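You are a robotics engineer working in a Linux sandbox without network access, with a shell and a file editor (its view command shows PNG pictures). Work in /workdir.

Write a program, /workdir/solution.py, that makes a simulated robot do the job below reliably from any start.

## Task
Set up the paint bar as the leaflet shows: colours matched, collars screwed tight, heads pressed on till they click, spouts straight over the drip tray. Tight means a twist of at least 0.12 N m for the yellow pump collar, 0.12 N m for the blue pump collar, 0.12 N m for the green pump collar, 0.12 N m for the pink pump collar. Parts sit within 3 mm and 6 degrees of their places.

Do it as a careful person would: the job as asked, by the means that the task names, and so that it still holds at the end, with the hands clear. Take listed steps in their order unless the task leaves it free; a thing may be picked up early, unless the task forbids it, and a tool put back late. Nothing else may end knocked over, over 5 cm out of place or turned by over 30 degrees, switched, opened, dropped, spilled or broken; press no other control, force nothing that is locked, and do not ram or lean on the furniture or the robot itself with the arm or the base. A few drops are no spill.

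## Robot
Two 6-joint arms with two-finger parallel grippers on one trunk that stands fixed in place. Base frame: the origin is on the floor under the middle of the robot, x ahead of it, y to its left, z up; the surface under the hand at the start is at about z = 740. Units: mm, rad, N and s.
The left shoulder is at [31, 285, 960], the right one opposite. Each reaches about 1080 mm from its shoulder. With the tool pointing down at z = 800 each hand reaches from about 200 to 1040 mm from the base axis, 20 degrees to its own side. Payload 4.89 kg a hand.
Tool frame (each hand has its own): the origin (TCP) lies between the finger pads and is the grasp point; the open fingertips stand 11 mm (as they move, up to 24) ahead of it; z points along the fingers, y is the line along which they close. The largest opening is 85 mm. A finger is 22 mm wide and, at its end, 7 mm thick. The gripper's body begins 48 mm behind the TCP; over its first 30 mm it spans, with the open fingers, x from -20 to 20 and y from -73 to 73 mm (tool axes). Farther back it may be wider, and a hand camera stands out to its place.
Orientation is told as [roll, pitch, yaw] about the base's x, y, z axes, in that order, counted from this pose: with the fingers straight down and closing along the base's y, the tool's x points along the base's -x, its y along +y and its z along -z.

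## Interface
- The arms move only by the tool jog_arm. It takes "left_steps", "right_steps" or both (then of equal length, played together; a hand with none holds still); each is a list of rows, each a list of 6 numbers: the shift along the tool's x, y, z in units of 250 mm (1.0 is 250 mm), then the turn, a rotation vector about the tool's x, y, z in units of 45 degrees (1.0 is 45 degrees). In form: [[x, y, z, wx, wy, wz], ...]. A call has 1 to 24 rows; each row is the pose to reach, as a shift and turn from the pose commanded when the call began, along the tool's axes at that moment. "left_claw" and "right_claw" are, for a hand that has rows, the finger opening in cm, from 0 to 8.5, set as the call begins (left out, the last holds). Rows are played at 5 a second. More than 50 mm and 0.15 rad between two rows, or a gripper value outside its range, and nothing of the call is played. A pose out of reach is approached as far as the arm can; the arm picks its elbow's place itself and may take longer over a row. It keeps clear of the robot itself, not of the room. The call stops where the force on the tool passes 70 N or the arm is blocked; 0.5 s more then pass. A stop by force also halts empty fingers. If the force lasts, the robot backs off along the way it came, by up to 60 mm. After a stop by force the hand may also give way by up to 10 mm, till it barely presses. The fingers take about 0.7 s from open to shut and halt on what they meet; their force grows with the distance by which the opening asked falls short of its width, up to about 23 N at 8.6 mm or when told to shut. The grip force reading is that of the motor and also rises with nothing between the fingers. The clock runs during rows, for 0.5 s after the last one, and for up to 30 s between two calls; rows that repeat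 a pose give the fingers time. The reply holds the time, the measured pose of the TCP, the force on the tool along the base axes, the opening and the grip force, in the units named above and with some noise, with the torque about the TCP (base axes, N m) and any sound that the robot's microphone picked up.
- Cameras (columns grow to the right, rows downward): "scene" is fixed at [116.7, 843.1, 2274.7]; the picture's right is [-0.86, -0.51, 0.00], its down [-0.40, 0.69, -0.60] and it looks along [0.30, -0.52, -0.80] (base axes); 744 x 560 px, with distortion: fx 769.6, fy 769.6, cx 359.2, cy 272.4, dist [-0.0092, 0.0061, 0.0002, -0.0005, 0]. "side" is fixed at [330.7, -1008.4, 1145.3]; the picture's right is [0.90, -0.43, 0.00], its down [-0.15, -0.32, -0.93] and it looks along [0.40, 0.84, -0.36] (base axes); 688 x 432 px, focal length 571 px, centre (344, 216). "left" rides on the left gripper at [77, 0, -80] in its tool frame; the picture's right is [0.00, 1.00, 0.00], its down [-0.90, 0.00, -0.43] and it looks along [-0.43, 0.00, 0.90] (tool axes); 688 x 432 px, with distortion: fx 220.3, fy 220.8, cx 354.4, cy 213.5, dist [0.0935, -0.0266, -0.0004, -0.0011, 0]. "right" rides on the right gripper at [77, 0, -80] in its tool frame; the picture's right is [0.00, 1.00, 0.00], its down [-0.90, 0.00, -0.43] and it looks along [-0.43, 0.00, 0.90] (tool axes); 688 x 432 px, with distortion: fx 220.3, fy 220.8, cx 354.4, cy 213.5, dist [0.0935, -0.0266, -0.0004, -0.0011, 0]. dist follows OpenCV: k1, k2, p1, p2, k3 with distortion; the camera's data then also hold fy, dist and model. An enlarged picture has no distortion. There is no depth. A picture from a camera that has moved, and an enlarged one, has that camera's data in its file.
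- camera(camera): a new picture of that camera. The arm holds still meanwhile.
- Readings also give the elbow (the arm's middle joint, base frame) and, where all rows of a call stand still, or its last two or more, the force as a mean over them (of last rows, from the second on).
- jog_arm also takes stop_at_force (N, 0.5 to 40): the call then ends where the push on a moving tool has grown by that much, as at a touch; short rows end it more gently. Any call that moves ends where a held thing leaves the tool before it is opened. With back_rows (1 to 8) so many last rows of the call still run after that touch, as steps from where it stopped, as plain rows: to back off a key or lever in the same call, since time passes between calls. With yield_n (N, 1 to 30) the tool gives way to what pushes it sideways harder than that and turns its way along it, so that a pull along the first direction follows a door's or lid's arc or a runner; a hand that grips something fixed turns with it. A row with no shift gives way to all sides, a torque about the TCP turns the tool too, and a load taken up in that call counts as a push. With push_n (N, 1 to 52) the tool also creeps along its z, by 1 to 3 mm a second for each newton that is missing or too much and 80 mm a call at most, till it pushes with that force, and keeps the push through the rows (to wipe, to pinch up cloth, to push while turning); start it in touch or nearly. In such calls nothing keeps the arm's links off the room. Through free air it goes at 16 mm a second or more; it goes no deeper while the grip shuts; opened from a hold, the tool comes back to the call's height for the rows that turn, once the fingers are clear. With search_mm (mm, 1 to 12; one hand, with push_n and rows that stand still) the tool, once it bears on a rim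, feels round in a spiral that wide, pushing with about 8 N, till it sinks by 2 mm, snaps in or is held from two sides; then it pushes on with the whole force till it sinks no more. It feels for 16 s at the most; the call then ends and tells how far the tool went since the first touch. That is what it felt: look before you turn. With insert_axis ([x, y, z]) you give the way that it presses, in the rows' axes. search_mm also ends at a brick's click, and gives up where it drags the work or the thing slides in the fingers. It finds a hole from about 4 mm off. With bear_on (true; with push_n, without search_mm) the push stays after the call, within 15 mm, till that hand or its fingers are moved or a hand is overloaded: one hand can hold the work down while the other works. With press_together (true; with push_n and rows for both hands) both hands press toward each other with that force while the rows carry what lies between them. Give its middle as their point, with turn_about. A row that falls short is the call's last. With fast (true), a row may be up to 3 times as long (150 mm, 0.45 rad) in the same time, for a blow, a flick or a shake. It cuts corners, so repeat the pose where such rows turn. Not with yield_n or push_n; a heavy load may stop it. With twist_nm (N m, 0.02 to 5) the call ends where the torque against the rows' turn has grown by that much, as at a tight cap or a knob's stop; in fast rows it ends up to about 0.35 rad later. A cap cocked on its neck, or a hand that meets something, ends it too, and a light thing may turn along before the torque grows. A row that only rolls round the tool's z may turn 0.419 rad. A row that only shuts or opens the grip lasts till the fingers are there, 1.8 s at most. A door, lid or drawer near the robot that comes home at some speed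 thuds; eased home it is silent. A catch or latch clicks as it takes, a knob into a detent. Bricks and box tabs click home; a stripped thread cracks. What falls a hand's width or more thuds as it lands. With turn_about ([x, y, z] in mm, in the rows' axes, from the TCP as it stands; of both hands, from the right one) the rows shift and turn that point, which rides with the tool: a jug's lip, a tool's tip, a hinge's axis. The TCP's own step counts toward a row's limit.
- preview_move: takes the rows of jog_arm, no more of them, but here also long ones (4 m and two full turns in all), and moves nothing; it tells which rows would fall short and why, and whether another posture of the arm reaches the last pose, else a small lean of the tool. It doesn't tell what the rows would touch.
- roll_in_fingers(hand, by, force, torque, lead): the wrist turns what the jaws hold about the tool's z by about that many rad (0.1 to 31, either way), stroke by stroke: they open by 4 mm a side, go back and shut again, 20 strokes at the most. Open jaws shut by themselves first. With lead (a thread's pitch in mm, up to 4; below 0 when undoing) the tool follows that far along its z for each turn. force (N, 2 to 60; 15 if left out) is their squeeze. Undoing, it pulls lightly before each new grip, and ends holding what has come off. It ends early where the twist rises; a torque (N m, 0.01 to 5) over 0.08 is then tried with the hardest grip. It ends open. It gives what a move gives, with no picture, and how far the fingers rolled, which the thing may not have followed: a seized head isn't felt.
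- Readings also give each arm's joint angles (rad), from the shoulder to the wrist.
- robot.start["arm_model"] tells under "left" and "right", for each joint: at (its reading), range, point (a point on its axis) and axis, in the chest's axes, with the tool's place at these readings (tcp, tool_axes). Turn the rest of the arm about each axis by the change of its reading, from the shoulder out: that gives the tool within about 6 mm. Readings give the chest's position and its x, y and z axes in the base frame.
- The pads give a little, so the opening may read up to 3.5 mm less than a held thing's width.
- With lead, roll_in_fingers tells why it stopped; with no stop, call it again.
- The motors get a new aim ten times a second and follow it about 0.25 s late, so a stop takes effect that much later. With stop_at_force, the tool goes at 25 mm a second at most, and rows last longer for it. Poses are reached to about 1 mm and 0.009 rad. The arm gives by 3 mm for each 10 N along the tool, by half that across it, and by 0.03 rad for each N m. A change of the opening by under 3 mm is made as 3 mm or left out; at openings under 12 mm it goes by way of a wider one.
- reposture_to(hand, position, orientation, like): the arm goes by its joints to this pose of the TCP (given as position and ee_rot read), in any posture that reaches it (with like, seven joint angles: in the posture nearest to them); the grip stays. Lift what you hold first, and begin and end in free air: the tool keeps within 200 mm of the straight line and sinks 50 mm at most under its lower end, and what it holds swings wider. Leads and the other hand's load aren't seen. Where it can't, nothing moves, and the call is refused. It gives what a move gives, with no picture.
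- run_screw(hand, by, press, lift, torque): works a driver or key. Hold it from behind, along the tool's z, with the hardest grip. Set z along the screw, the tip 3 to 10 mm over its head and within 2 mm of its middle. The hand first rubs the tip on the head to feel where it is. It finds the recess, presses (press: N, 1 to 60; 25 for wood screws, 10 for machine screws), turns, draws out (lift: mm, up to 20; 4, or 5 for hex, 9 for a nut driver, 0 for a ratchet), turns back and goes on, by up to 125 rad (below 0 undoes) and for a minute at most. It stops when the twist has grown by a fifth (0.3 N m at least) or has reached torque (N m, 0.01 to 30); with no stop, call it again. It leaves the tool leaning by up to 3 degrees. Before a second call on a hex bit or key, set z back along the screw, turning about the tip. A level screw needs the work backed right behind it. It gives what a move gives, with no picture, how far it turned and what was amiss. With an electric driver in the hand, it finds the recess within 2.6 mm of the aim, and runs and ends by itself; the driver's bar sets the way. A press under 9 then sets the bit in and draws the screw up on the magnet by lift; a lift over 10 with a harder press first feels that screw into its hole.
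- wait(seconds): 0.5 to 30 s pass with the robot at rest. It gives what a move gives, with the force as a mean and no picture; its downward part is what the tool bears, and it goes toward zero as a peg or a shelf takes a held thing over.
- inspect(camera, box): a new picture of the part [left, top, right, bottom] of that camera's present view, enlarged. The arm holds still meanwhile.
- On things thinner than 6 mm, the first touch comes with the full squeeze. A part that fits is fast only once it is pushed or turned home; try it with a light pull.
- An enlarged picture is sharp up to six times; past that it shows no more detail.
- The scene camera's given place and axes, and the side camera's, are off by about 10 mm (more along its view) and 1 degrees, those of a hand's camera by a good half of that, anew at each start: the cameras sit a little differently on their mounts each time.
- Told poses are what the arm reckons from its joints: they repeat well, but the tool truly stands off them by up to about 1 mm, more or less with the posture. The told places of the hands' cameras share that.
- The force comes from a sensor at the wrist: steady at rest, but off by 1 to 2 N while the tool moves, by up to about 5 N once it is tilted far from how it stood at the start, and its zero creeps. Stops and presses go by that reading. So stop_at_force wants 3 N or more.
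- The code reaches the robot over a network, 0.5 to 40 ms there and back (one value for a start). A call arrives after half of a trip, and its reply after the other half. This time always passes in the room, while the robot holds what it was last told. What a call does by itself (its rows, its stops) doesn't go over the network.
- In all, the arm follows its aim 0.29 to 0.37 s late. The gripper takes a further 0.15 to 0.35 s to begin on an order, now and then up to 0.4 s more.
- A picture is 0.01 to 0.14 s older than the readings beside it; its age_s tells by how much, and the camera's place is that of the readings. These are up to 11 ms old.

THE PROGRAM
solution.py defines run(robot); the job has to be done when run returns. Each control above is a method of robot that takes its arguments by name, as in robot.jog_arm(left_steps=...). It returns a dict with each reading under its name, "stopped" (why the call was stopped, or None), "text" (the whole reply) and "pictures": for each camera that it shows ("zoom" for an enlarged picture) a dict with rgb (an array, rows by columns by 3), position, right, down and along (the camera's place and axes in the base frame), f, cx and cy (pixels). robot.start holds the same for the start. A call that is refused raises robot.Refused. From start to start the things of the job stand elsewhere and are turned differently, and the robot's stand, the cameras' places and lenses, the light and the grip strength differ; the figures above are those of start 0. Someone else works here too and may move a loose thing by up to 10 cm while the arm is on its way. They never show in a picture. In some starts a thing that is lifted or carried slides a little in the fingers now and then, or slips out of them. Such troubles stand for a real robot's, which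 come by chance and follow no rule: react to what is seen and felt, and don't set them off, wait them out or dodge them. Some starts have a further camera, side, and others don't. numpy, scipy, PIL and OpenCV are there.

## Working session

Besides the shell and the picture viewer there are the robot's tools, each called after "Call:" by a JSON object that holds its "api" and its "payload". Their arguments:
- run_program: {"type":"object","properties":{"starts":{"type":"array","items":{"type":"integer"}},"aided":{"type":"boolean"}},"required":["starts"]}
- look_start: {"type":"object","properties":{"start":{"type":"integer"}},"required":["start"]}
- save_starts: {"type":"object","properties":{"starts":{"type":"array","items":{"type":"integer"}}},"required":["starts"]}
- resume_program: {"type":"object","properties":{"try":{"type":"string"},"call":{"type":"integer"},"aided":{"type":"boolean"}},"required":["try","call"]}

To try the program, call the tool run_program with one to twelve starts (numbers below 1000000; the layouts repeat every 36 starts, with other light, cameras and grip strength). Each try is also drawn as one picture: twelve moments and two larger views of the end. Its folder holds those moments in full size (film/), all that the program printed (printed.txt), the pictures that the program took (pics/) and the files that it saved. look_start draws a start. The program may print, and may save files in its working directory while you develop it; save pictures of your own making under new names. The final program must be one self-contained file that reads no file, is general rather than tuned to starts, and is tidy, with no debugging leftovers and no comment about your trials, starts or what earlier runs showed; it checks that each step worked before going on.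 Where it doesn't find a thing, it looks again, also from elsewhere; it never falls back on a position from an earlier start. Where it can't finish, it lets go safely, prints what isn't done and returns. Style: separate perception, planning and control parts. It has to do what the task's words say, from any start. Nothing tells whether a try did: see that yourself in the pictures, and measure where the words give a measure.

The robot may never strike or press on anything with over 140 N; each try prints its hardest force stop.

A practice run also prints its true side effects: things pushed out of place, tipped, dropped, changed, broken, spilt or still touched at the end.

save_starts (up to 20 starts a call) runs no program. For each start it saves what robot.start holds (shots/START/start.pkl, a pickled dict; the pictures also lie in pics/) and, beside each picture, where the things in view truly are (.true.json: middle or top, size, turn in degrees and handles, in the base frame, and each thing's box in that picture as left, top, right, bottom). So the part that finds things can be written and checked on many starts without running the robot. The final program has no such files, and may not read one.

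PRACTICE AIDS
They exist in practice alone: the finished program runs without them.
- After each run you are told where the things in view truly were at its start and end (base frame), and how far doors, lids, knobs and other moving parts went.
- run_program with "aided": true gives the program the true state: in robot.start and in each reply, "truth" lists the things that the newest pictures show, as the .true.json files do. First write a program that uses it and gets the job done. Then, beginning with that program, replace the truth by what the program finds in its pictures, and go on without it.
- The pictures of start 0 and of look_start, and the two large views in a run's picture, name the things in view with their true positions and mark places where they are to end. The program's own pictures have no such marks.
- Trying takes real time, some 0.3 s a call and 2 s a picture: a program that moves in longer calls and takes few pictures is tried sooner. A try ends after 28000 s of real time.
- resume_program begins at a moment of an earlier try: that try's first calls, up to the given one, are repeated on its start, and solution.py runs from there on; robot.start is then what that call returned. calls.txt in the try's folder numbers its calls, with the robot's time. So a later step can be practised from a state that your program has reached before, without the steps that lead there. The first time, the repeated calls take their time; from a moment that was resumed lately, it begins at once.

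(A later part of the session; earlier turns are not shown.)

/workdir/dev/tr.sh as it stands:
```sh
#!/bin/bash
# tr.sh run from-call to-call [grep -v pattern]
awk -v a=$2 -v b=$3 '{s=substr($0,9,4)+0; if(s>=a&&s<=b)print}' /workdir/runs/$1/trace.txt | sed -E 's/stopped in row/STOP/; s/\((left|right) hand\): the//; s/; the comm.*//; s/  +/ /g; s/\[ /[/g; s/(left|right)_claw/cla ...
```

Call:
{"api": "run_program", "payload": {"starts": [72,75,79,82,85,87,89,90], "aided": true}}

```text
start 72: the program ran to its end; ended at 813 s after 443 calls; force stops 0; side effects: none; picture: runs/022_start72/film.png
truly, at the start (base frame, mm): drip tray middle [916.0, 260.0, 750.0], turned 158.0 degrees; square yellow bottle middle [686.0, 373.0, 789.0], turned 140.0 degrees; square blue bottle middle [536.0, 6.0, 789.0], turned 24.0 degrees; square green bottle middle [584.0, 188.0, 789.0], turned 142.0 degrees; square pink bottle middle [497.0, 175.0, 789.0], turned -153.0 degrees; yellow pump collar middle [830.0, -557.0, 756.0], turned 59.0 degrees; yellow pump head middle [637.0, -582.0, 750.0], turned -6.0 degrees; blue pump collar middle [872.0, -55.0, 756.0], turned 105.0 degrees; blue pump head middle [547.0, -279.0, 750.0], turned 91.0 degrees; green pump collar middle [751.0, -423.0, 756.0], turned -52.0 degrees; green pump head middle [643.0, -270.0, 750.0], turned -83.0 degrees; pink pump collar middle [494.0, -341.0, 756.0], turned 169.0 degrees; pink pump head middle [901.0, -411.0, 750.0], turned 174.0 degrees; pump holder middle [772.0, -364.0, 780.0], turned -71.0 degrees; paint bar stand middle [709.0, -40.0, 758.0], turned -90.0 degrees
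truly, at the end (base frame, mm): drip tray middle [672.0, -39.0, 759.0], turned 90.0 degrees; square yellow bottle middle [741.0, 77.0, 797.0], turned 91.0 degrees; square blue bottle middle [741.0, -2.0, 797.0], turned 0.0 degrees; square green bottle middle [741.0, -79.0, 797.0], turned 90.0 degrees; square pink bottle middle [741.0, -157.0, 797.0], turned 179.0 degrees; yellow pump collar middle [741.0, 77.0, 818.0], turned -84.0 degrees; yellow pump head middle [717.0, 77.0, 872.0], turned -90.0 degrees; blue pump collar middle [741.0, -2.0, 818.0], turned -85.0 degrees; blue pump head middle [718.0, -2.0, 873.0], turned -90.0 degrees; green pump collar middle [741.0, -79.0, 818.0], turned -99.0 degrees; green pump head middle [717.0, -79.0, 872.0], turned -90.0 degrees; pink pump collar middle [741.0, -157.0, 818.0], turned -81.0 degrees; pink pump head middle [718.0, -157.0, 872.0], turned -90.0 degrees
[356s #183] the right hand was stopped on its way: stopped in row 5 (right hand): the held thing left the tool; the commanded pose is now the measured one
[598s #310] something has moved at the tray
[602s #312] something has moved at the tray
[604s #314] something has moved at the tray
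[636s #335] the tray is not seen at its place
[813s #443] The paint bar is set up.
wall 857 cpu 61 views 88

start 75: the program ran to its end; ended at 784 s after 412 calls; force stops 0; side effects: none; picture: runs/022_start75/film.png
truly, at the start (base frame, mm): drip tray middle [814.0, 176.0, 750.0], turned 3.0 degrees; square yellow bottle middle [849.0, 410.0, 789.0], turned 154.0 degrees; square blue bottle middle [653.0, 353.0, 789.0], turned -71.0 degrees; square green bottle middle [773.0, 290.0, 789.0], turned -94.0 degrees; square pink bottle middle [904.0, 275.0, 789.0], turned -149.0 degrees; yellow pump collar middle [770.0, -240.0, 756.0], turned -64.0 degrees; yellow pump head middle [660.0, -556.0, 750.0], turned 49.0 degrees; blue pump collar middle [609.0, -508.0, 756.0], turned -179.0 degrees; blue pump head middle [705.0, -319.0, 750.0], turned -94.0 degrees; green pump collar middle [602.0, -316.0, 756.0], turned 113.0 degrees; green pump head middle [611.0, -407.0, 750.0], turned -119.0 degrees; pink pump collar middle [845.0, -58.0, 756.0], turned -26.0 degrees; pink pump head middle [529.0, -118.0, 750.0], turned 64.0 degrees; pump holder middle [799.0, -375.0, 780.0], turned -90.0 degrees; paint bar stand middle [709.0, -40.0, 758.0], turned -90.0 degrees
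truly, at the end (base frame, mm): drip tray middle [673.0, -39.0, 759.0], turned -90.0 degrees; square yellow bottle middle [741.0, 76.0, 797.0], turned 89.0 degrees; square blue bottle middle [741.0, -1.0, 797.0], turned -91.0 degrees; square green bottle middle [741.0, -80.0, 797.0], turned -91.0 degrees; square pink bottle middle [741.0, -157.0, 797.0], turned 179.0 degrees; yellow pump collar middle [741.0, 76.0, 818.0], turned -132.0 degrees; yellow pump head middle [718.0, 76.0, 872.0], turned -90.0 degrees; blue pump collar middle [741.0, -1.0, 818.0], turned -7.0 degrees; blue pump head middle [718.0, -1.0, 872.0], turned -90.0 degrees; green pump collar middle [741.0, -80.0, 818.0], turned -60.0 degrees; green pump head middle [717.0, -79.0, 872.0], turned -90.0 degrees; pink pump collar middle [741.0, -157.0, 818.0], turned -100.0 degrees; pink pump head middle [717.0, -157.0, 872.0], turned -91.0 degrees
[784s #412] The paint bar is set up.
wall 810 cpu 42 views 77

start 79: the program ran to its end; ended at 845 s after 439 calls; force stops 0; side effects: none; picture: runs/022_start79/film.png
truly, at the start (base frame, mm): drip tray middle [656.0, 182.0, 750.0], turned -4.0 degrees; square yellow bottle middle [810.0, 438.0, 789.0], turned 2.0 degrees; square blue bottle middle [454.0, 199.0, 789.0], turned -57.0 degrees; square green bottle middle [649.0, 269.0, 789.0], turned -23.0 degrees; square pink bottle middle [751.0, 304.0, 789.0], turned -148.0 degrees; yellow pump collar middle [506.0, -440.0, 756.0], turned 114.0 degrees; yellow pump head middle [930.0, -372.0, 750.0], turned 75.0 degrees; blue pump collar middle [629.0, -533.0, 756.0], turned -24.0 degrees; blue pump head middle [494.0, -266.0, 750.0], turned 13.0 degrees; green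 pump collar middle [758.0, -333.0, 756.0], turned -27.0 degrees; green pump head middle [753.0, -16.0, 750.0], turned -30.0 degrees; pink pump collar middle [819.0, -513.0, 756.0], turned 175.0 degrees; pink pump head middle [774.0, -108.0, 750.0], turned 42.0 degrees; pump holder middle [686.0, -377.0, 780.0], turned -86.0 degrees; paint bar stand middle [609.0, -40.0, 758.0], turned -90.0 degrees
truly, at the end (base frame, mm): drip tray middle [573.0, -39.0, 759.0], turned 90.0 degrees; square yellow bottle middle [641.0, 77.0, 797.0], turned -1.0 degrees; square blue bottle middle [641.0, -1.0, 797.0], turned -91.0 degrees; square green bottle middle [641.0, -79.0, 797.0], turned -90.0 degrees; square pink bottle middle [641.0, -157.0, 797.0], turned 180.0 degrees; yellow pump collar middle [641.0, 77.0, 818.0], turned -56.0 degrees; yellow pump head middle [618.0, 77.0, 872.0], turned -90.0 degrees; blue pump collar middle [641.0, -1.0, 818.0], turned -147.0 degrees; blue pump head middle [618.0, -1.0, 872.0], turned -90.0 degrees; green pump collar middle [641.0, -79.0, 818.0], turned 175.0 degrees; green pump head middle [618.0, -79.0, 872.0], turned -90.0 degrees; pink pump collar middle [641.0, -157.0, 818.0], turned 8.0 degrees; pink pump head middle [618.0, -157.0, 872.0], turned -90.0 degrees; pump holder middle [686.0, -377.0, 780.0], turned -86.0 degrees
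[502s #250] something has moved at the green pump
[607s #304] the right hand was stopped on its way: stopped in row 7 (right hand): the held thing left the tool; the commanded pose is now the measured one
[845s #439] The paint bar is set up.
wall 902 cpu 63 views 84

start 82: the program ran to its end; ended at 927 s after 469 calls; force stops 0; side effects: none; picture: runs/022_start82/film.png
truly, at the start (base frame, mm): drip tray middle [695.0, 197.0, 750.0], turned 178.0 degrees; square yellow bottle middle [851.0, 426.0, 789.0], turned -61.0 degrees; square blue bottle middle [717.0, 493.0, 789.0], turned 110.0 degrees; square green bottle middle [580.0, 288.0, 789.0], turned -66.0 degrees; square pink bottle middle [942.0, 260.0, 789.0], turned -173.0 degrees; yellow pump collar middle [960.0, -334.0, 755.0], turned 167.0 degrees; yellow pump head middle [592.0, -501.0, 750.0], turned 6.0 degrees; blue pump collar middle [871.0, 34.0, 756.0], turned 151.0 degrees; blue pump head middle [925.0, -580.0, 750.0], turned 27.0 degrees; green pump collar middle [664.0, -557.0, 756.0], turned -35.0 degrees; green pump head middle [629.0, -87.0, 750.0], turned 114.0 degrees; pink pump collar middle [927.0, -412.0, 756.0], turned -87.0 degrees; pink pump head middle [711.0, -291.0, 750.0], turned 26.0 degrees; paint bar stand middle [759.0, -40.0, 758.0], turned -90.0 degrees; pump holder middle [873.0, -360.0, 780.0], turned -85.0 degrees
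truly, at the end (base frame, mm): drip tray middle [723.0, -40.0, 759.0], turned 90.0 degrees; square yellow bottle middle [791.0, 77.0, 797.0], turned -90.0 degrees; square blue bottle middle [791.0, -1.0, 797.0], turned 90.0 degrees; square green bottle middle [792.0, -79.0, 797.0], turned -90.0 degrees; square pink bottle middle [791.0, -157.0, 797.0], turned 179.0 degrees; yellow pump collar middle [791.0, 77.0, 818.0], turned 32.0 degrees; yellow pump head middle [768.0, 77.0, 872.0], turned -90.0 degrees; blue pump collar middle [791.0, -1.0, 818.0], turned -82.0 degrees; blue pump head middle [768.0, -1.0, 872.0], turned -90.0 degrees; green pump collar middle [792.0, -79.0, 818.0], turned -113.0 degrees; green pump head middle [768.0, -79.0, 872.0], turned -90.0 degrees; pink pump collar middle [791.0, -157.0, 818.0], turned 123.0 degrees; pink pump head middle [768.0, -157.0, 872.0], turned -91.0 degrees
[310s #144] the yellow pump is gone
[927s #469] The paint bar is set up.
wall 1014 cpu 117 views 90

start 85: the program ran to its end; ended at 780 s after 427 calls; force stops 0; side effects: none; picture: runs/022_start85/film.png
truly, at the start (base frame, mm): drip tray middle [754.0, 198.0, 750.0], turned 9.0 degrees; square yellow bottle middle [559.0, 170.0, 789.0], turned -49.0 degrees; square blue bottle middle [863.0, 374.0, 789.0], turned 75.0 degrees; square green bottle middle [633.0, 411.0, 789.0], turned 30.0 degrees; square pink bottle middle [843.0, 98.0, 789.0], turned 103.0 degrees; yellow pump collar middle [593.0, -134.0, 756.0], turned 26.0 degrees; yellow pump head middle [927.0, -483.0, 750.0], turned -149.0 degrees; blue pump collar middle [820.0, -135.0, 756.0], turned -178.0 degrees; blue pump head middle [709.0, -555.0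, 750.0], turned -93.0 degrees; green pump collar middle [866.0, -366.0, 756.0], turned 57.0 degrees; green pump head middle [844.0, -1.0, 750.0], turned 170.0 degrees; pink pump collar middle [589.0, -455.0, 756.0], turned -35.0 degrees; pink pump head middle [655.0, -296.0, 750.0], turned 20.0 degrees; pump holder middle [797.0, -379.0, 780.0], turned -91.0 degrees; paint bar stand middle [709.0, -40.0, 758.0], turned -90.0 degrees
truly, at the end (base frame, mm): drip tray middle [673.0, -39.0, 759.0], turned -90.0 degrees; square yellow bottle middle [741.0, 77.0, 797.0], turned -1.0 degrees; square blue bottle middle [742.0, -2.0, 797.0], turned 90.0 degrees; square green bottle middle [741.0, -79.0, 797.0], turned 0.0 degrees; square pink bottle middle [741.0, -157.0, 797.0], turned 90.0 degrees; yellow pump collar middle [741.0, 77.0, 818.0], turned -85.0 degrees; yellow pump head middle [718.0, 77.0, 872.0], turned -90.0 degrees; blue pump collar middle [742.0, -2.0, 818.0], turned -55.0 degrees; blue pump head middle [718.0, -2.0, 872.0], turned -90.0 degrees; green pump collar middle [741.0, -79.0, 818.0], turned -73.0 degrees; green pump head middle [718.0, -79.0, 872.0], turned -90.0 degrees; pink pump collar middle [741.0, -157.0, 818.0], turned -116.0 degrees; pink pump head middle [718.0, -158.0, 872.0], turned -90.0 degrees
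[89s #45] the yellow bottle did not come along
[780s #427] The paint bar is set up.
wall 826 cpu 51 views 82

start 87: the program ran to its end; ended at 794 s after 429 calls; force stops 0; side effects: none; picture: runs/022_start87/film.png
truly, at the start (base frame, mm): drip tray middle [786.0, 183.0, 750.0], turned 1.0 degrees; square yellow bottle middle [744.0, 279.0, 789.0], turned -152.0 degrees; square blue bottle middle [495.0, 100.0, 789.0], turned 114.0 degrees; square green bottle middle [534.0, 291.0, 789.0], turned -142.0 degrees; square pink bottle middle [763.0, 400.0, 789.0], turned 55.0 degrees; yellow pump collar middle [664.0, -259.0, 756.0], turned -84.0 degrees; yellow pump head middle [673.0, -317.0, 750.0], turned -94.0 degrees; blue pump collar middle [850.0, -233.0, 756.0], turned -138.0 degrees; blue pump head middle [898.0, -326.0, 750.0], turned 121.0 degrees; green pump collar middle [659.0, -529.0, 756.0], turned 68.0 degrees; green pump head middle [559.0, -77.0, 750.0], turned 135.0 degrees; pink pump collar middle [874.0, -122.0, 756.0], turned -161.0 degrees; pink pump head middle [472.0, -359.0, 750.0], turned 132.0 degrees; paint bar stand middle [709.0, -40.0, 758.0], turned -90.0 degrees; pump holder middle [784.0, -386.0, 780.0], turned -92.0 degrees
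truly, at the end (base frame, mm): drip tray middle [673.0, -40.0, 759.0], turned -90.0 degrees; square yellow bottle middle [741.0, 77.0, 797.0], turned 179.0 degrees; square blue bottle middle [741.0, -1.0, 797.0], turned 90.0 degrees; square green bottle middle [741.0, -79.0, 797.0], turned 180.0 degrees; square pink bottle middle [741.0, -157.0, 797.0], turned -1.0 degrees; yellow pump collar middle [741.0, 77.0, 818.0], turned 24.0 degrees; yellow pump head middle [718.0, 77.0, 872.0], turned -90.0 degrees; blue pump collar middle [741.0, -1.0, 818.0], turned -77.0 degrees; blue pump head middle [717.0, -1.0, 872.0], turned -90.0 degrees; green pump collar middle [741.0, -79.0, 818.0], turned 106.0 degrees; green pump head middle [718.0, -79.0, 872.0], turned -90.0 degrees; pink pump collar middle [741.0, -157.0, 818.0], turned -55.0 degrees; pink pump head middle [718.0, -157.0, 872.0], turned -90.0 degrees
[615s #322] something has moved at the green head
[617s #324] something has moved at the green head
[794s #429] The paint bar is set up.
wall 855 cpu 55 views 81

start 89: the program ran to its end; ended at 759 s after 423 calls; force stops 0; side effects: none; picture: runs/022_start89/film.png
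truly, at the start (base frame, mm): drip tray middle [796.0, 142.0, 750.0], turned -100.0 degrees; square yellow bottle middle [628.0, 390.0, 789.0], turned 137.0 degrees; square blue bottle middle [449.0, 249.0, 789.0], turned 89.0 degrees; square green bottle middle [589.0, 480.0, 789.0], turned -68.0 degrees; square pink bottle middle [526.0, 115.0, 789.0], turned -87.0 degrees; yellow pump collar middle [464.0, -190.0, 756.0], turned 160.0 degrees; yellow pump head middle [644.0, -488.0, 750.0], turned -175.0 degrees; blue pump collar middle [543.0, -47.0, 756.0], turned 180.0 degrees; blue pump head middle [447.0, -449.0, 750.0], turned 12.0 degrees; green pump collar middle [600.0, -333.0, 756.0], turned -173.0 degrees; green pump head middle [837.0, -395.0, 750.0], turned 30.0 degrees; pink pump collar middle [610.0, -238.0, 756.0], turned 153.0 degrees; pink pump head middle [486.0, -250.0, 750.0], turned -108.0 degrees; pump holder middle [732.0, -311.0, 780.0], turned -89.0 degrees; paint bar stand middle [659.0, 10.0, 758.0], turned -90.0 degrees
truly, at the end (base frame, mm): drip tray middle [623.0, 9.0, 759.0], turned 90.0 degrees; square yellow bottle middle [691.0, 127.0, 797.0], turned 90.0 degrees; square blue bottle middle [691.0, 49.0, 797.0], turned 89.0 degrees; square green bottle middle [691.0, -29.0, 797.0], turned -91.0 degrees; square pink bottle middle [691.0, -107.0, 797.0], turned -90.0 degrees; yellow pump collar middle [691.0, 127.0, 818.0], turned -83.0 degrees; yellow pump head middle [667.0, 127.0, 872.0], turned -90.0 degrees; blue pump collar middle [691.0, 49.0, 818.0], turned -82.0 degrees; blue pump head middle [667.0, 49.0, 872.0], turned -90.0 degrees; green pump collar middle [691.0, -29.0, 818.0], turned -116.0 degrees;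 green pump head middle [667.0, -29.0, 872.0], turned -89.0 degrees; pink pump collar middle [691.0, -107.0, 818.0], turned -80.0 degrees; pink pump head middle [668.0, -107.0, 872.0], turned -90.0 degrees; pump holder middle [732.0, -311.0, 780.0], turned -89.0 degrees
[108s #60] the left hand was stopped on its way: stopped in row 11 (left hand): the held thing left the tool; the commanded pose is now the measured one
[759s #423] The paint bar is set up.
wall 805 cpu 44 views 80

start 90: the program ran to its end; ended at 877 s after 478 calls; force stops 0; side effects: none; picture: runs/022_start90/film.png
truly, at the start (base frame, mm): drip tray middle [777.0, 305.0, 750.0], turned 0.0 degrees; square yellow bottle middle [710.0, 549.0, 789.0], turned -61.0 degrees; square blue bottle middle [457.0, 380.0, 789.0], turned -174.0 degrees; square green bottle middle [937.0, 412.0, 789.0], turned 111.0 degrees; square pink bottle middle [641.0, 373.0, 789.0], turned 96.0 degrees; yellow pump collar middle [912.0, -311.0, 755.0], turned -160.0 degrees; yellow pump head middle [560.0, 111.0, 750.0], turned -86.0 degrees; blue pump collar middle [894.0, -226.0, 756.0], turned 83.0 degrees; blue pump head middle [526.0, -234.0, 750.0], turned -143.0 degrees; green pump collar middle [844.0, -463.0, 756.0], turned -43.0 degrees; green pump head middle [661.0, -479.0, 750.0], turned -24.0 degrees; pink pump collar middle [819.0, -59.0, 756.0], turned 37.0 degrees; pink pump head middle [686.0, -365.0, 750.0], turned 66.0 degrees; pump holder middle [819.0, -290.0, 780.0], turned -99.0 degrees; paint bar stand middle [709.0, 60.0, 758.0], turned -90.0 degrees
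truly, at the end (base frame, mm): drip tray middle [673.0, 59.0, 759.0], turned -90.0 degrees; square yellow bottle middle [741.0, 176.0, 797.0], turned -89.0 degrees; square blue bottle middle [741.0, 98.0, 797.0], turned 180.0 degrees; square green bottle middle [741.0, 21.0, 797.0], turned 89.0 degrees; square pink bottle middle [741.0, -57.0, 797.0], turned 89.0 degrees; yellow pump collar middle [741.0, 176.0, 818.0], turned 34.0 degrees; yellow pump head middle [717.0, 176.0, 872.0], turned -90.0 degrees; blue pump collar middle [741.0, 98.0, 818.0], turned -38.0 degrees; blue pump head middle [717.0, 98.0, 872.0], turned -90.0 degrees; green pump collar middle [741.0, 21.0, 818.0], turned -113.0 degrees; green pump head middle [717.0, 21.0, 872.0], turned -90.0 degrees; pink pump collar middle [741.0, -57.0, 818.0], turned 68.0 degrees; pink pump head middle [718.0, -57.0, 872.0], turned -90.0 degrees
[195s #99] something has moved at the pink pump
[532s #269] the blue pump has slipped out
[742s #393] the left hand was stopped on its way: stopped in row 10 (left hand): the held thing left the tool; the commanded pose is now the measured one
[877s #478] The paint bar is set up.
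wall 934 cpu 72 views 91
```

```bash
cd /workdir && W=180 dev/tr.sh 022_start72 305 340 '^ *[0-9.]+ # *[0-9]+ +(view|pick|line_up|insert) ' | cut -c1-180 | head -75
```

```text
 587.1 #305 > r 20 {claw: 8.5} [570.5, -308.5, 1026.6] [-6.3 -1.4 77.7] F [-0.7, -0.2, -0.6] Tz 0.01 gap 84.8 
 590.2 #306 > r 12 {claw: 8.5} [470.6, -490.2, 1090.5] [0.2 -10. -0.1] F [-0.4, 0.5, -1.2] Tz 0.0 gap 84.8 
 594.5 #307 > l 14 {claw: 8.5} [914.4, 284.1, 940.6] [-0.1 -0.3 68.5] F [-0.3, -0.2, -0.4] Tz 0.04 gap 85.3 
 594.5 #308 confirm tray 0.91 q=0.91 [914.9 258.6 739.4]/[0. 0. 68.4] est-true [-1.1 -1.4 -0.6] true [916.0, 260.0, 750.0] yaw 158.0 tilt 0
 594.5 #308 locate tray False q=0.94 [914.9 258.6 739.4]/[0. 0. 68.4] est-true [-1.1 -1.4 -0.6] true [916.0, 260.0, 750.0] yaw 158.0 tilt 0
 598.0 #309 > l 13 {claw: 2.45} [907.3, 238.7, 833.3] [0. 0.1 -21.7] F [-0.3, -0.2, -0.1] Tz 0.04 gap 23.9 
 598.0 #310 confirm tray 0.00 q=0.00 [914.9 258.6 739.4]/[0. 0. 68.4] est-true [40.9 21.6 -0.6] true [874.0, 237.0, 750.0] yaw 158.0 tilt 0
 598.0 #310 locate tray True q=0.88 [884.9 243.9 740.2]/[0. 0. 68.2] est-true [10.9 6.9 0.2] true [874.0, 237.0, 750.0] yaw 158.0 tilt 0
 598.0 #310 PRINT something has moved at the tray
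 598.0 #310 seat tray <left w2/24 c3.8 place-lean 0 exit [0. 0. 49.] goal [672.6 -40.6 748.9]>
 602.5 #311 > l 13 {claw: 8.5} [894.7, 266.8, 940.5] [0. 0. 68.3] F [-0.4, -0.6, -0.9] Tz 0.03 gap 85.3 
 602.5 #312 confirm tray 0.00 q=0.36 [884.9 243.9 740.2]/[0. 0. 68.2] est-true [46.9 25.9 0.2] true [838.0, 218.0, 750.0] yaw 158.0 tilt 0
 602.5 #312 locate tray True q=0.92 [829. 220.2 740.1]/[-0. -0. 68.1] est-true [-9. 2.2 0.1] true [838.0, 218.0, 750.0] yaw 158.0 tilt 0
 602.5 #312 PRINT something has moved at the tray
 602.5 #312 seat tray <left w2/24 c3.8 place-lean 0 exit [0. 0. 49.] goal [672.6 -40.6 748.9]>
 604.1 #313 > l 3 {claw: 8.5} [838.6, 243.4, 939.9] [-0.1 0. 68.3] F [-0.6, 0.4, 0.1] Tz 0.02 gap 85.3 
 604.1 #314 confirm tray 0.84 q=0.84 [827. 221.1 740.2]/[0. -0. 68.] est-true [-11. 3.1 0.2] true [838.0, 218.0, 750.0] yaw 158.0 tilt 0
 604.1 #314 locate tray True q=0.94 [837.2 216.9 740.2]/[0. -0. 68.1] est-true [-0.8 -1.1 0.2] true [838.0, 218.0, 750.0] yaw 158.0 tilt 0
 604.1 #314 PRINT something has moved at the tray
 604.1 #314 seat tray <left w2/24 c3.8 place-lean 0 exit [0. 0. 49.] goal [672.6 -40.6 748.9]>
 605.5 #315 > l 2 {claw: 8.5} [846.8, 239.9, 939.5] [0. 0. 68.3] F [-0.4, 0.0, -0.2] Tz 0.02 gap 85.3 
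 605.5 #316 confirm tray 0.94 q=0.94 [837.1 217. 740.3]/[0. -0. 68.1] est-true [-0.9 -1. 0.3] true [838.0, 218.0, 750.0] yaw 158.0 tilt 0
 605.5 #316 locate tray False q=0.94 [837.1 217. 740.3]/[0. -0. 68.1] est-true [-0.9 -1. 0.3] true [838.0, 218.0, 750.0] yaw 158.0 tilt 0
 609.0 #317 > l 13 {claw: 2.45} [829.1, 196.7, 833.1] [0. 0.1 -22. ] F [-0.6, -0.4, -0.2] Tz 0.03 gap 23.9 
 609.0 #318 confirm tray 0.90 q=0.90 [835.7 218.1 740.4]/[0. -0. 67.9] est-true [-2.3 0.1 0.4] true [838.0, 218.0, 750.0] yaw 158.0 tilt 0
 609.0 #318 locate tray False q=0.90 [835.7 218.1 740.4]/[0. -0. 67.9] est-true [-2.3 0.1 0.4] true [838.0, 218.0, 750.0] yaw 158.0 tilt 0
 610.2 #319 > l 1 [829.1, 196.7, 813.1] [0. 0.1 -21.9] F [0.4, -0.2, -0.7] Tz 0.04 gap 23.9 
 612.4 #320 > l 8 {saf: 6} [829.1, 196.7, 773.2] [0. 0.1 -21.9] F [-0.7, -0.3, -0.3] Tz 0.03 gap 23.9 
 613.9 #321 > l 1 {claw: 0.0} [829.1, 196.6, 773.2] [0. 0. -21.9] F [-0.2, -0.3, -0.2] Tz 0.03 gap 2.8 
 615.5 #322 > l 5 [828.8, 196.8, 822.0] [-0.1 0.1 -21.9] F [-0.4, -0.4, -1.9] Tz 0.02 gap 2.8 
 620.2 #323 > l 20 [650.7, -40.1, 819.6] [0.3 0. -90. ] F [-0.4, -0.2, -1.1] Tz 0.03 gap 2.8 
 620.2 #324 confirm stand 0.72 q=0.72 [708.5 -40. 740.1]/[-0. 0.1 -0.1] est-true [-0.4 0. 0.1] true [709.0, -40.0, 758.0] yaw -90.0 tilt 0
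 621.3 #325 > l 1 [650.6, -40.0, 819.8] [0.2 0. -90. ] F [-0.2, -0.1, -1.4] Tz 0.03 gap 2.8 
 622.1 #326 > l 1 [640.8, -39.8, 807.5] [0.3 0. -90. ] F [-0.2, 0.1, -1.5] Tz 0.03 gap 2.8 
 624.4 #327 > l 11 {saf: 4.5} [640.8, -39.8, 793.3] [0.3 0. -90. ] F [-1.0, -0.7, 1.0] Tz 0.05 gap 2.8 STOP 9 force
 625.2 #328 > l 1 [650.7, -39.9, 801.1] [-0.3 -0.2 -90.5] F [-0.7, 0.4, -1.2] Tz 0.02 gap 2.8 
 626.1 #329 > l 1 {saf: 6} [650.8, -40.7, 796.5] [-0.2 -0.2 -90.5] F [-0.6, -0.4, -1.0] Tz 0.03 gap 2.8 
 627.6 #330 > l 5 {saf: 4.5} [651.6, -40.3, 789.7] [-0.3 -0.5 -90.3] F [-0.9, -0.8, 0.1] Tz 0.03 gap 2.8 STOP 5 force
 628.9 #331 > l 3 {push_n: 6} [651.2, -38.2, 787.0] [-0.4 0.3 -90.3] F [-0.2, -4.1, 0.7] Tz 0.03 gap 2.8 
 628.9 #331 let_go
 631.0 #332 > l 1 {claw: 1.05} [651.2, -38.3, 786.7] [-0.4 0.4 -90.3] F [-0.4, -0.5, -0.4] Tz 0.02 gap 10.8 
 632.3 #333 > l 3 [651.7, -36.8, 846.2] [-0.2 -0.1 -90.3] F [-0.8, -0.1, -0.4] Tz 0.03 gap 10.8 
 635.5 #334 > l 13 {claw: 8.5} [697.1, -36.8, 940.0] [-0.2 -0.2 -0.4] F [-0.4, -0.4, -0.4] Tz 0.01 gap 85.3 
 635.5 #335 confirm stand 0.76 q=0.76 [708.1 -40.3 740.1]/[-0. 0. 0.] est-true [-0.9 -0.3 0.1] true [709.0, -40.0, 758.0] yaw -90.0 tilt 0
 635.5 #335 confirm tray 0.87 q=0.87 [670.8 -37.7 752.4]/[0.3 0.2 -0.2] est-true [-1.2 1.2 3.4] true [672.0, -39.0, 759.0] yaw 90.0 tilt 0
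 635.5 #335 seating tray False [2.9 3.6 0.4 0.2]
 635.5 #335 PRINT the tray is not seen at its place
 635.5 #335 look_for tray
 637.0 #336 > l 3 {claw: 8.5} [637.3, -36.9, 991.5] [-0.2 -15. 0. ] F [-0.4, 0.3, -0.5] Tz 0.03 gap 85.3 
 640.4 #338 > l 13 {claw: 8.5} [665.1, -5.0, 992.2] [-0.2 -15.2 -79.7] F [-0.5, -0.3, 0.2] Tz 0.06 gap 85.3 
 640.4 #339 locate tray True q=0.94 [671.5 -39.4 749.1]/[-0.6 -1.8 -0.5] est-true [-0.8 -0.2 0.1] true [672.0, -39.0, 759.0] yaw 90.0 tilt 0
 640.4 #339 seating tray True [0. 0. 0. 0.]
 640.4 #339 seat pink head <right w24/42 c1.8 place-lean 0 exit [0. 0. 49.] goal [740.2 -157.3 861.6]>
 640.4 #339 park
 644.7 #340 > l 16 {claw: 8.5} [469.3, 490.3, 1089.8] [-0.2 -10. 0.1] F [-0.3, -0.7, -0.4] Tz 0.04 gap 85.3 
```

```bash
cd /workdir && W=180 dev/tr.sh 022_start85 39 50 '^ *[0-9.]+ # *[0-9]+ +(view|pick|line_up|insert) ' | head -24; echo; W=180 dev/tr.sh 022_start90 262 273 '^ *[0-9.]+ # *[0-9]+ +(view|pick|line_up|insert) ' | head -24; echo;  W=180 dev/tr.sh 022_start87 320 326 '^ *[0-9.]+ # *[0-9]+ +(view|pick|line_up|insert) ' | head -24
```

```text
 79.9 # 39 confirm stand 0.96 q=0.96 [709.4 -40. 739.9]/[-0. 0. -0.] est-true [0.4 -0. -0.1] true [709.0, -40.0, 758.0] yaw -90.0 tilt 0
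 79.9 # 39 confirm green bottle 0.84 q=0.84 [741.8 -78.6 746.7]/[0.4 0.3 1.1] est-true [1.1 1. -0.8] true [741.0, -80.0, 797.0] yaw 0.0 tilt 0
 79.9 # 39 seating green bottle True [0. 0. 0. 0.]
 79.9 # 39 seat yellow bottle <left w46/66 c0.1 place-lean 0 exit [0. 0. 49.] goal [741.4 77. 747.8]>
 82.3 # 40 > l 8 {claw: 6.6} [559.1, 169.8, 874.1] [-0.1 0.1 41. ] F [0.3, -0.3, -0.2] Tz -0.01 gap 65.7 
 82.3 # 41 confirm yellow bottle 0.92 q=0.92 [558.8 170. 740.3]/[-0. 0. 41.5] est-true [-0.2 0. 0.8] true [559.0, 170.0, 789.0] yaw -49.0 tilt 0
 83.2 # 42 > l 1 [558.1, 170.3, 853.8] [0.1 0.2 41.5] F [-0.3, 0.1, -0.1] Tz 0.0 gap 65.7 
 85.5 # 43 > l 8 {saf: 6} [559.5, 169.8, 814.1] [0.1 0.2 41.5] F [-0.6, -0.2, 0.2] Tz -0.02 gap 65.7 
 87.3 # 44 > l 1 {claw: 0.0} [559.5, 169.7, 814.2] [0.1 0.1 41.5] F [-0.3, -0.2, 0.1] Tz -0.01 gap 46.0 
 88.9 # 45 > l 5 [559.0, 169.6, 863.5] [0. 0.1 41.5] F [0.1, 0.3, -0.6] Tz -0.02 gap 35.7 STOP 5 held thing left the tool
 88.9 # 45 PRINT the yellow bottle did not come along
 88.9 # 45 recover yellow bottle
 88.9 # 45 withdraw
 90.6 # 46 > l 1 {claw: 5.8} [558.9, 169.6, 863.6] [0. 0. 41.5] F [0.0, 0.2, -0.4] Tz -0.02 gap 58.5 
 91.8 # 47 > l 3 [559.0, 169.7, 923.9] [-0.1 0. 41.5] F [-0.3, -0.1, -0.4] Tz -0.04 gap 58.5 
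 91.8 # 47 look_for yellow bottle
 93.9 # 48 > l 7 {claw: 8.5} [525.7, 169.3, 979.1] [0. -14.9 0. ] F [0.3, -0.1, 0.1] Tz -0.05 gap 85.1 
 97.2 # 50 > l 13 {claw: 8.5} [553.1, 201.9, 979.6] [0.2 -14.8 -80. ] F [-0.1, -0.4, 0.0] Tz 0.01 gap 85.1 

 518.3 #262 > l 20 {claw: 8.5} [537.0, 411.9, 1046.7] [-4.3 -6.3 34.1] F [-0.5, -0.3, -0.6] Tz -0.03 gap 84.8 
 520.4 #263 > l 7 {claw: 8.5} [468.6, 489.3, 1089.7] [0.1 -10.2 0.3] F [-0.5, 0.0, -0.7] Tz -0.02 gap 84.8 
 524.2 #264 > r 16 {claw: 1.9600000000000002} [878.4, -244.4, 832.3] [15.1 -1.4 -7.2] F [-0.3, 0.3, 1.3] Tz -0.02 gap 19.6 
 524.2 #265 confirm blue pump 0.81 q=0.81 [918.6 -229.9 757.6]/[5.6 89. -5.7] est-true [-0.2 -0.8 1.2] true [894.0, -226.0, 756.0] yaw 83.0 tilt 88
 525.1 #266 > r 1 [880.1, -239.8, 813.2] [14.9 -0.9 -7.2] F [-0.1, 0.2, 0.9] Tz -0.01 gap 19.6 
 527.6 #267 > r 9 {saf: 6} [882.0, -229.6, 774.4] [14.9 -0.9 -7.2] F [0.1, 0.3, 1.1] Tz 0.0 gap 19.6 
 528.8 #268 > r 1 {claw: 0.0} [882.0, -229.6, 774.4] [14.9 -0.9 -7.2] F [-0.2, 0.0, 1.0] Tz 0.0 gap 5.6 
 531.5 #269 > r 10 [981.0, -241.8, 781.3] [14.9 -0.9 -7.2] F [-1.3, 1.2, 2.6] Tz -0.01 gap 0.0 
 531.5 #269 PRINT the blue pump has slipped out
 531.5 #269 recover blue pump
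 531.5 #269 withdraw
 532.7 #270 > r 1 {claw: 2.5} [980.9, -241.7, 780.3] [14.9 -0.9 -7.2] F [0.0, 0.4, 1.0] Tz -0.01 gap 24.8 
 534.0 #271 > r 3 [978.4, -258.0, 838.6] [14.9 -0.9 -7.2] F [0.2, 0.2, 0.5] Tz -0.02 gap 24.8 
 534.0 #271 look_for blue pump
 535.6 #272 > r 5 {claw: 8.5} [965.5, -246.3, 997.0] [0.2 -14.8 0.1] F [0.5, -0.3, 0.3] Tz -0.04 gap 85.3 
 535.6 #273 confirm holder 0.00 q=0.34 [819.1 -290.6 740.1]/[0.1 -0. 171.1] est-true [0.1 -0.6 0.1] true [819.0, -290.0, 780.0] yaw -99.0 tilt 0
 535.6 #273 locate holder False q=0.34 [819.1 -290.6 740.1]/[0.1 -0. 171.1] est-true [0.1 -0.6 0.1] true [819.0, -290.0, 780.0] yaw -99.0 tilt 0

 614.2 #320 > l 20 {claw: 4.2} [545.2, -91.7, 829.7] [-0.1 0.1 -132.2] F [0.2, 0.0, 0.0] Tz 0.0 gap 42.0 
 615.1 #321 > l 1 {claw: 4.2} [540.7, -93.3, 826.5] [-0.1 0.1 -135.9] F [-0.1, 0.2, 0.2] Tz 0.0 gap 42.0 
 615.1 #322 confirm green head 0.00 q=0.13 [541.3 -93.5 739.9]/[-0. 0. 44.3] est-true [36.1 46. 0.1] true [522.0, -123.0, 750.0] yaw 136.0 tilt 0
 615.1 #322 locate green head True q=0.82 [505.5 -140. 740. ]/[-0. 0. 45.9] est-true [-0.2 -0.1 0.2] true [522.0, -123.0, 750.0] yaw 136.0 tilt 0
 615.1 #322 PRINT something has moved at the green head
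 615.1 #322 seat green head <left w24/42 c0.6 place-lean 0 exit [0. 0. 49.] goal [740.9 -78.1 861.4]>
 617.0 #323 > l 3 {claw: 4.2} [505.7, -139.9, 826.7] [-0.1 0.1 -134.2] F [-0.1, -0.2, 0.0] Tz 0.0 gap 42.0 
 617.0 #324 confirm green head 0.00 q=0.26 [505.5 -140. 740. ]/[-0. 0. 45.9] est-true [13.8 19.9 0.2] true [508.0, -143.0, 750.0] yaw 133.0 tilt 0
 617.0 #324 locate green head True q=0.87 [490.5 -159.3 740. ]/[-0. 0. 42.9] est-true [-0.3 -0.3 0.2] true [508.0, -143.0, 750.0] yaw 133.0 tilt 0
 617.0 #324 PRINT something has moved at the green head
 617.0 #324 seat green head <left w24/42 c0.6 place-lean 0 exit [0. 0. 49.] goal [740.9 -78.1 861.4]>
 618.5 #325 > l 2 {claw: 4.2} [490.9, -158.7, 826.6] [-0.1 0. -137.1] F [0.3, -0.2, 0.2] Tz 0.0 gap 42.0 
 618.5 #326 confirm green head 0.83 q=0.83 [490.6 -159.1 740. ]/[-0. -0. 43.] est-true [-0.2 -0.1 0.2] true [508.0, -143.0, 750.0] yaw 133.0 tilt 0
```

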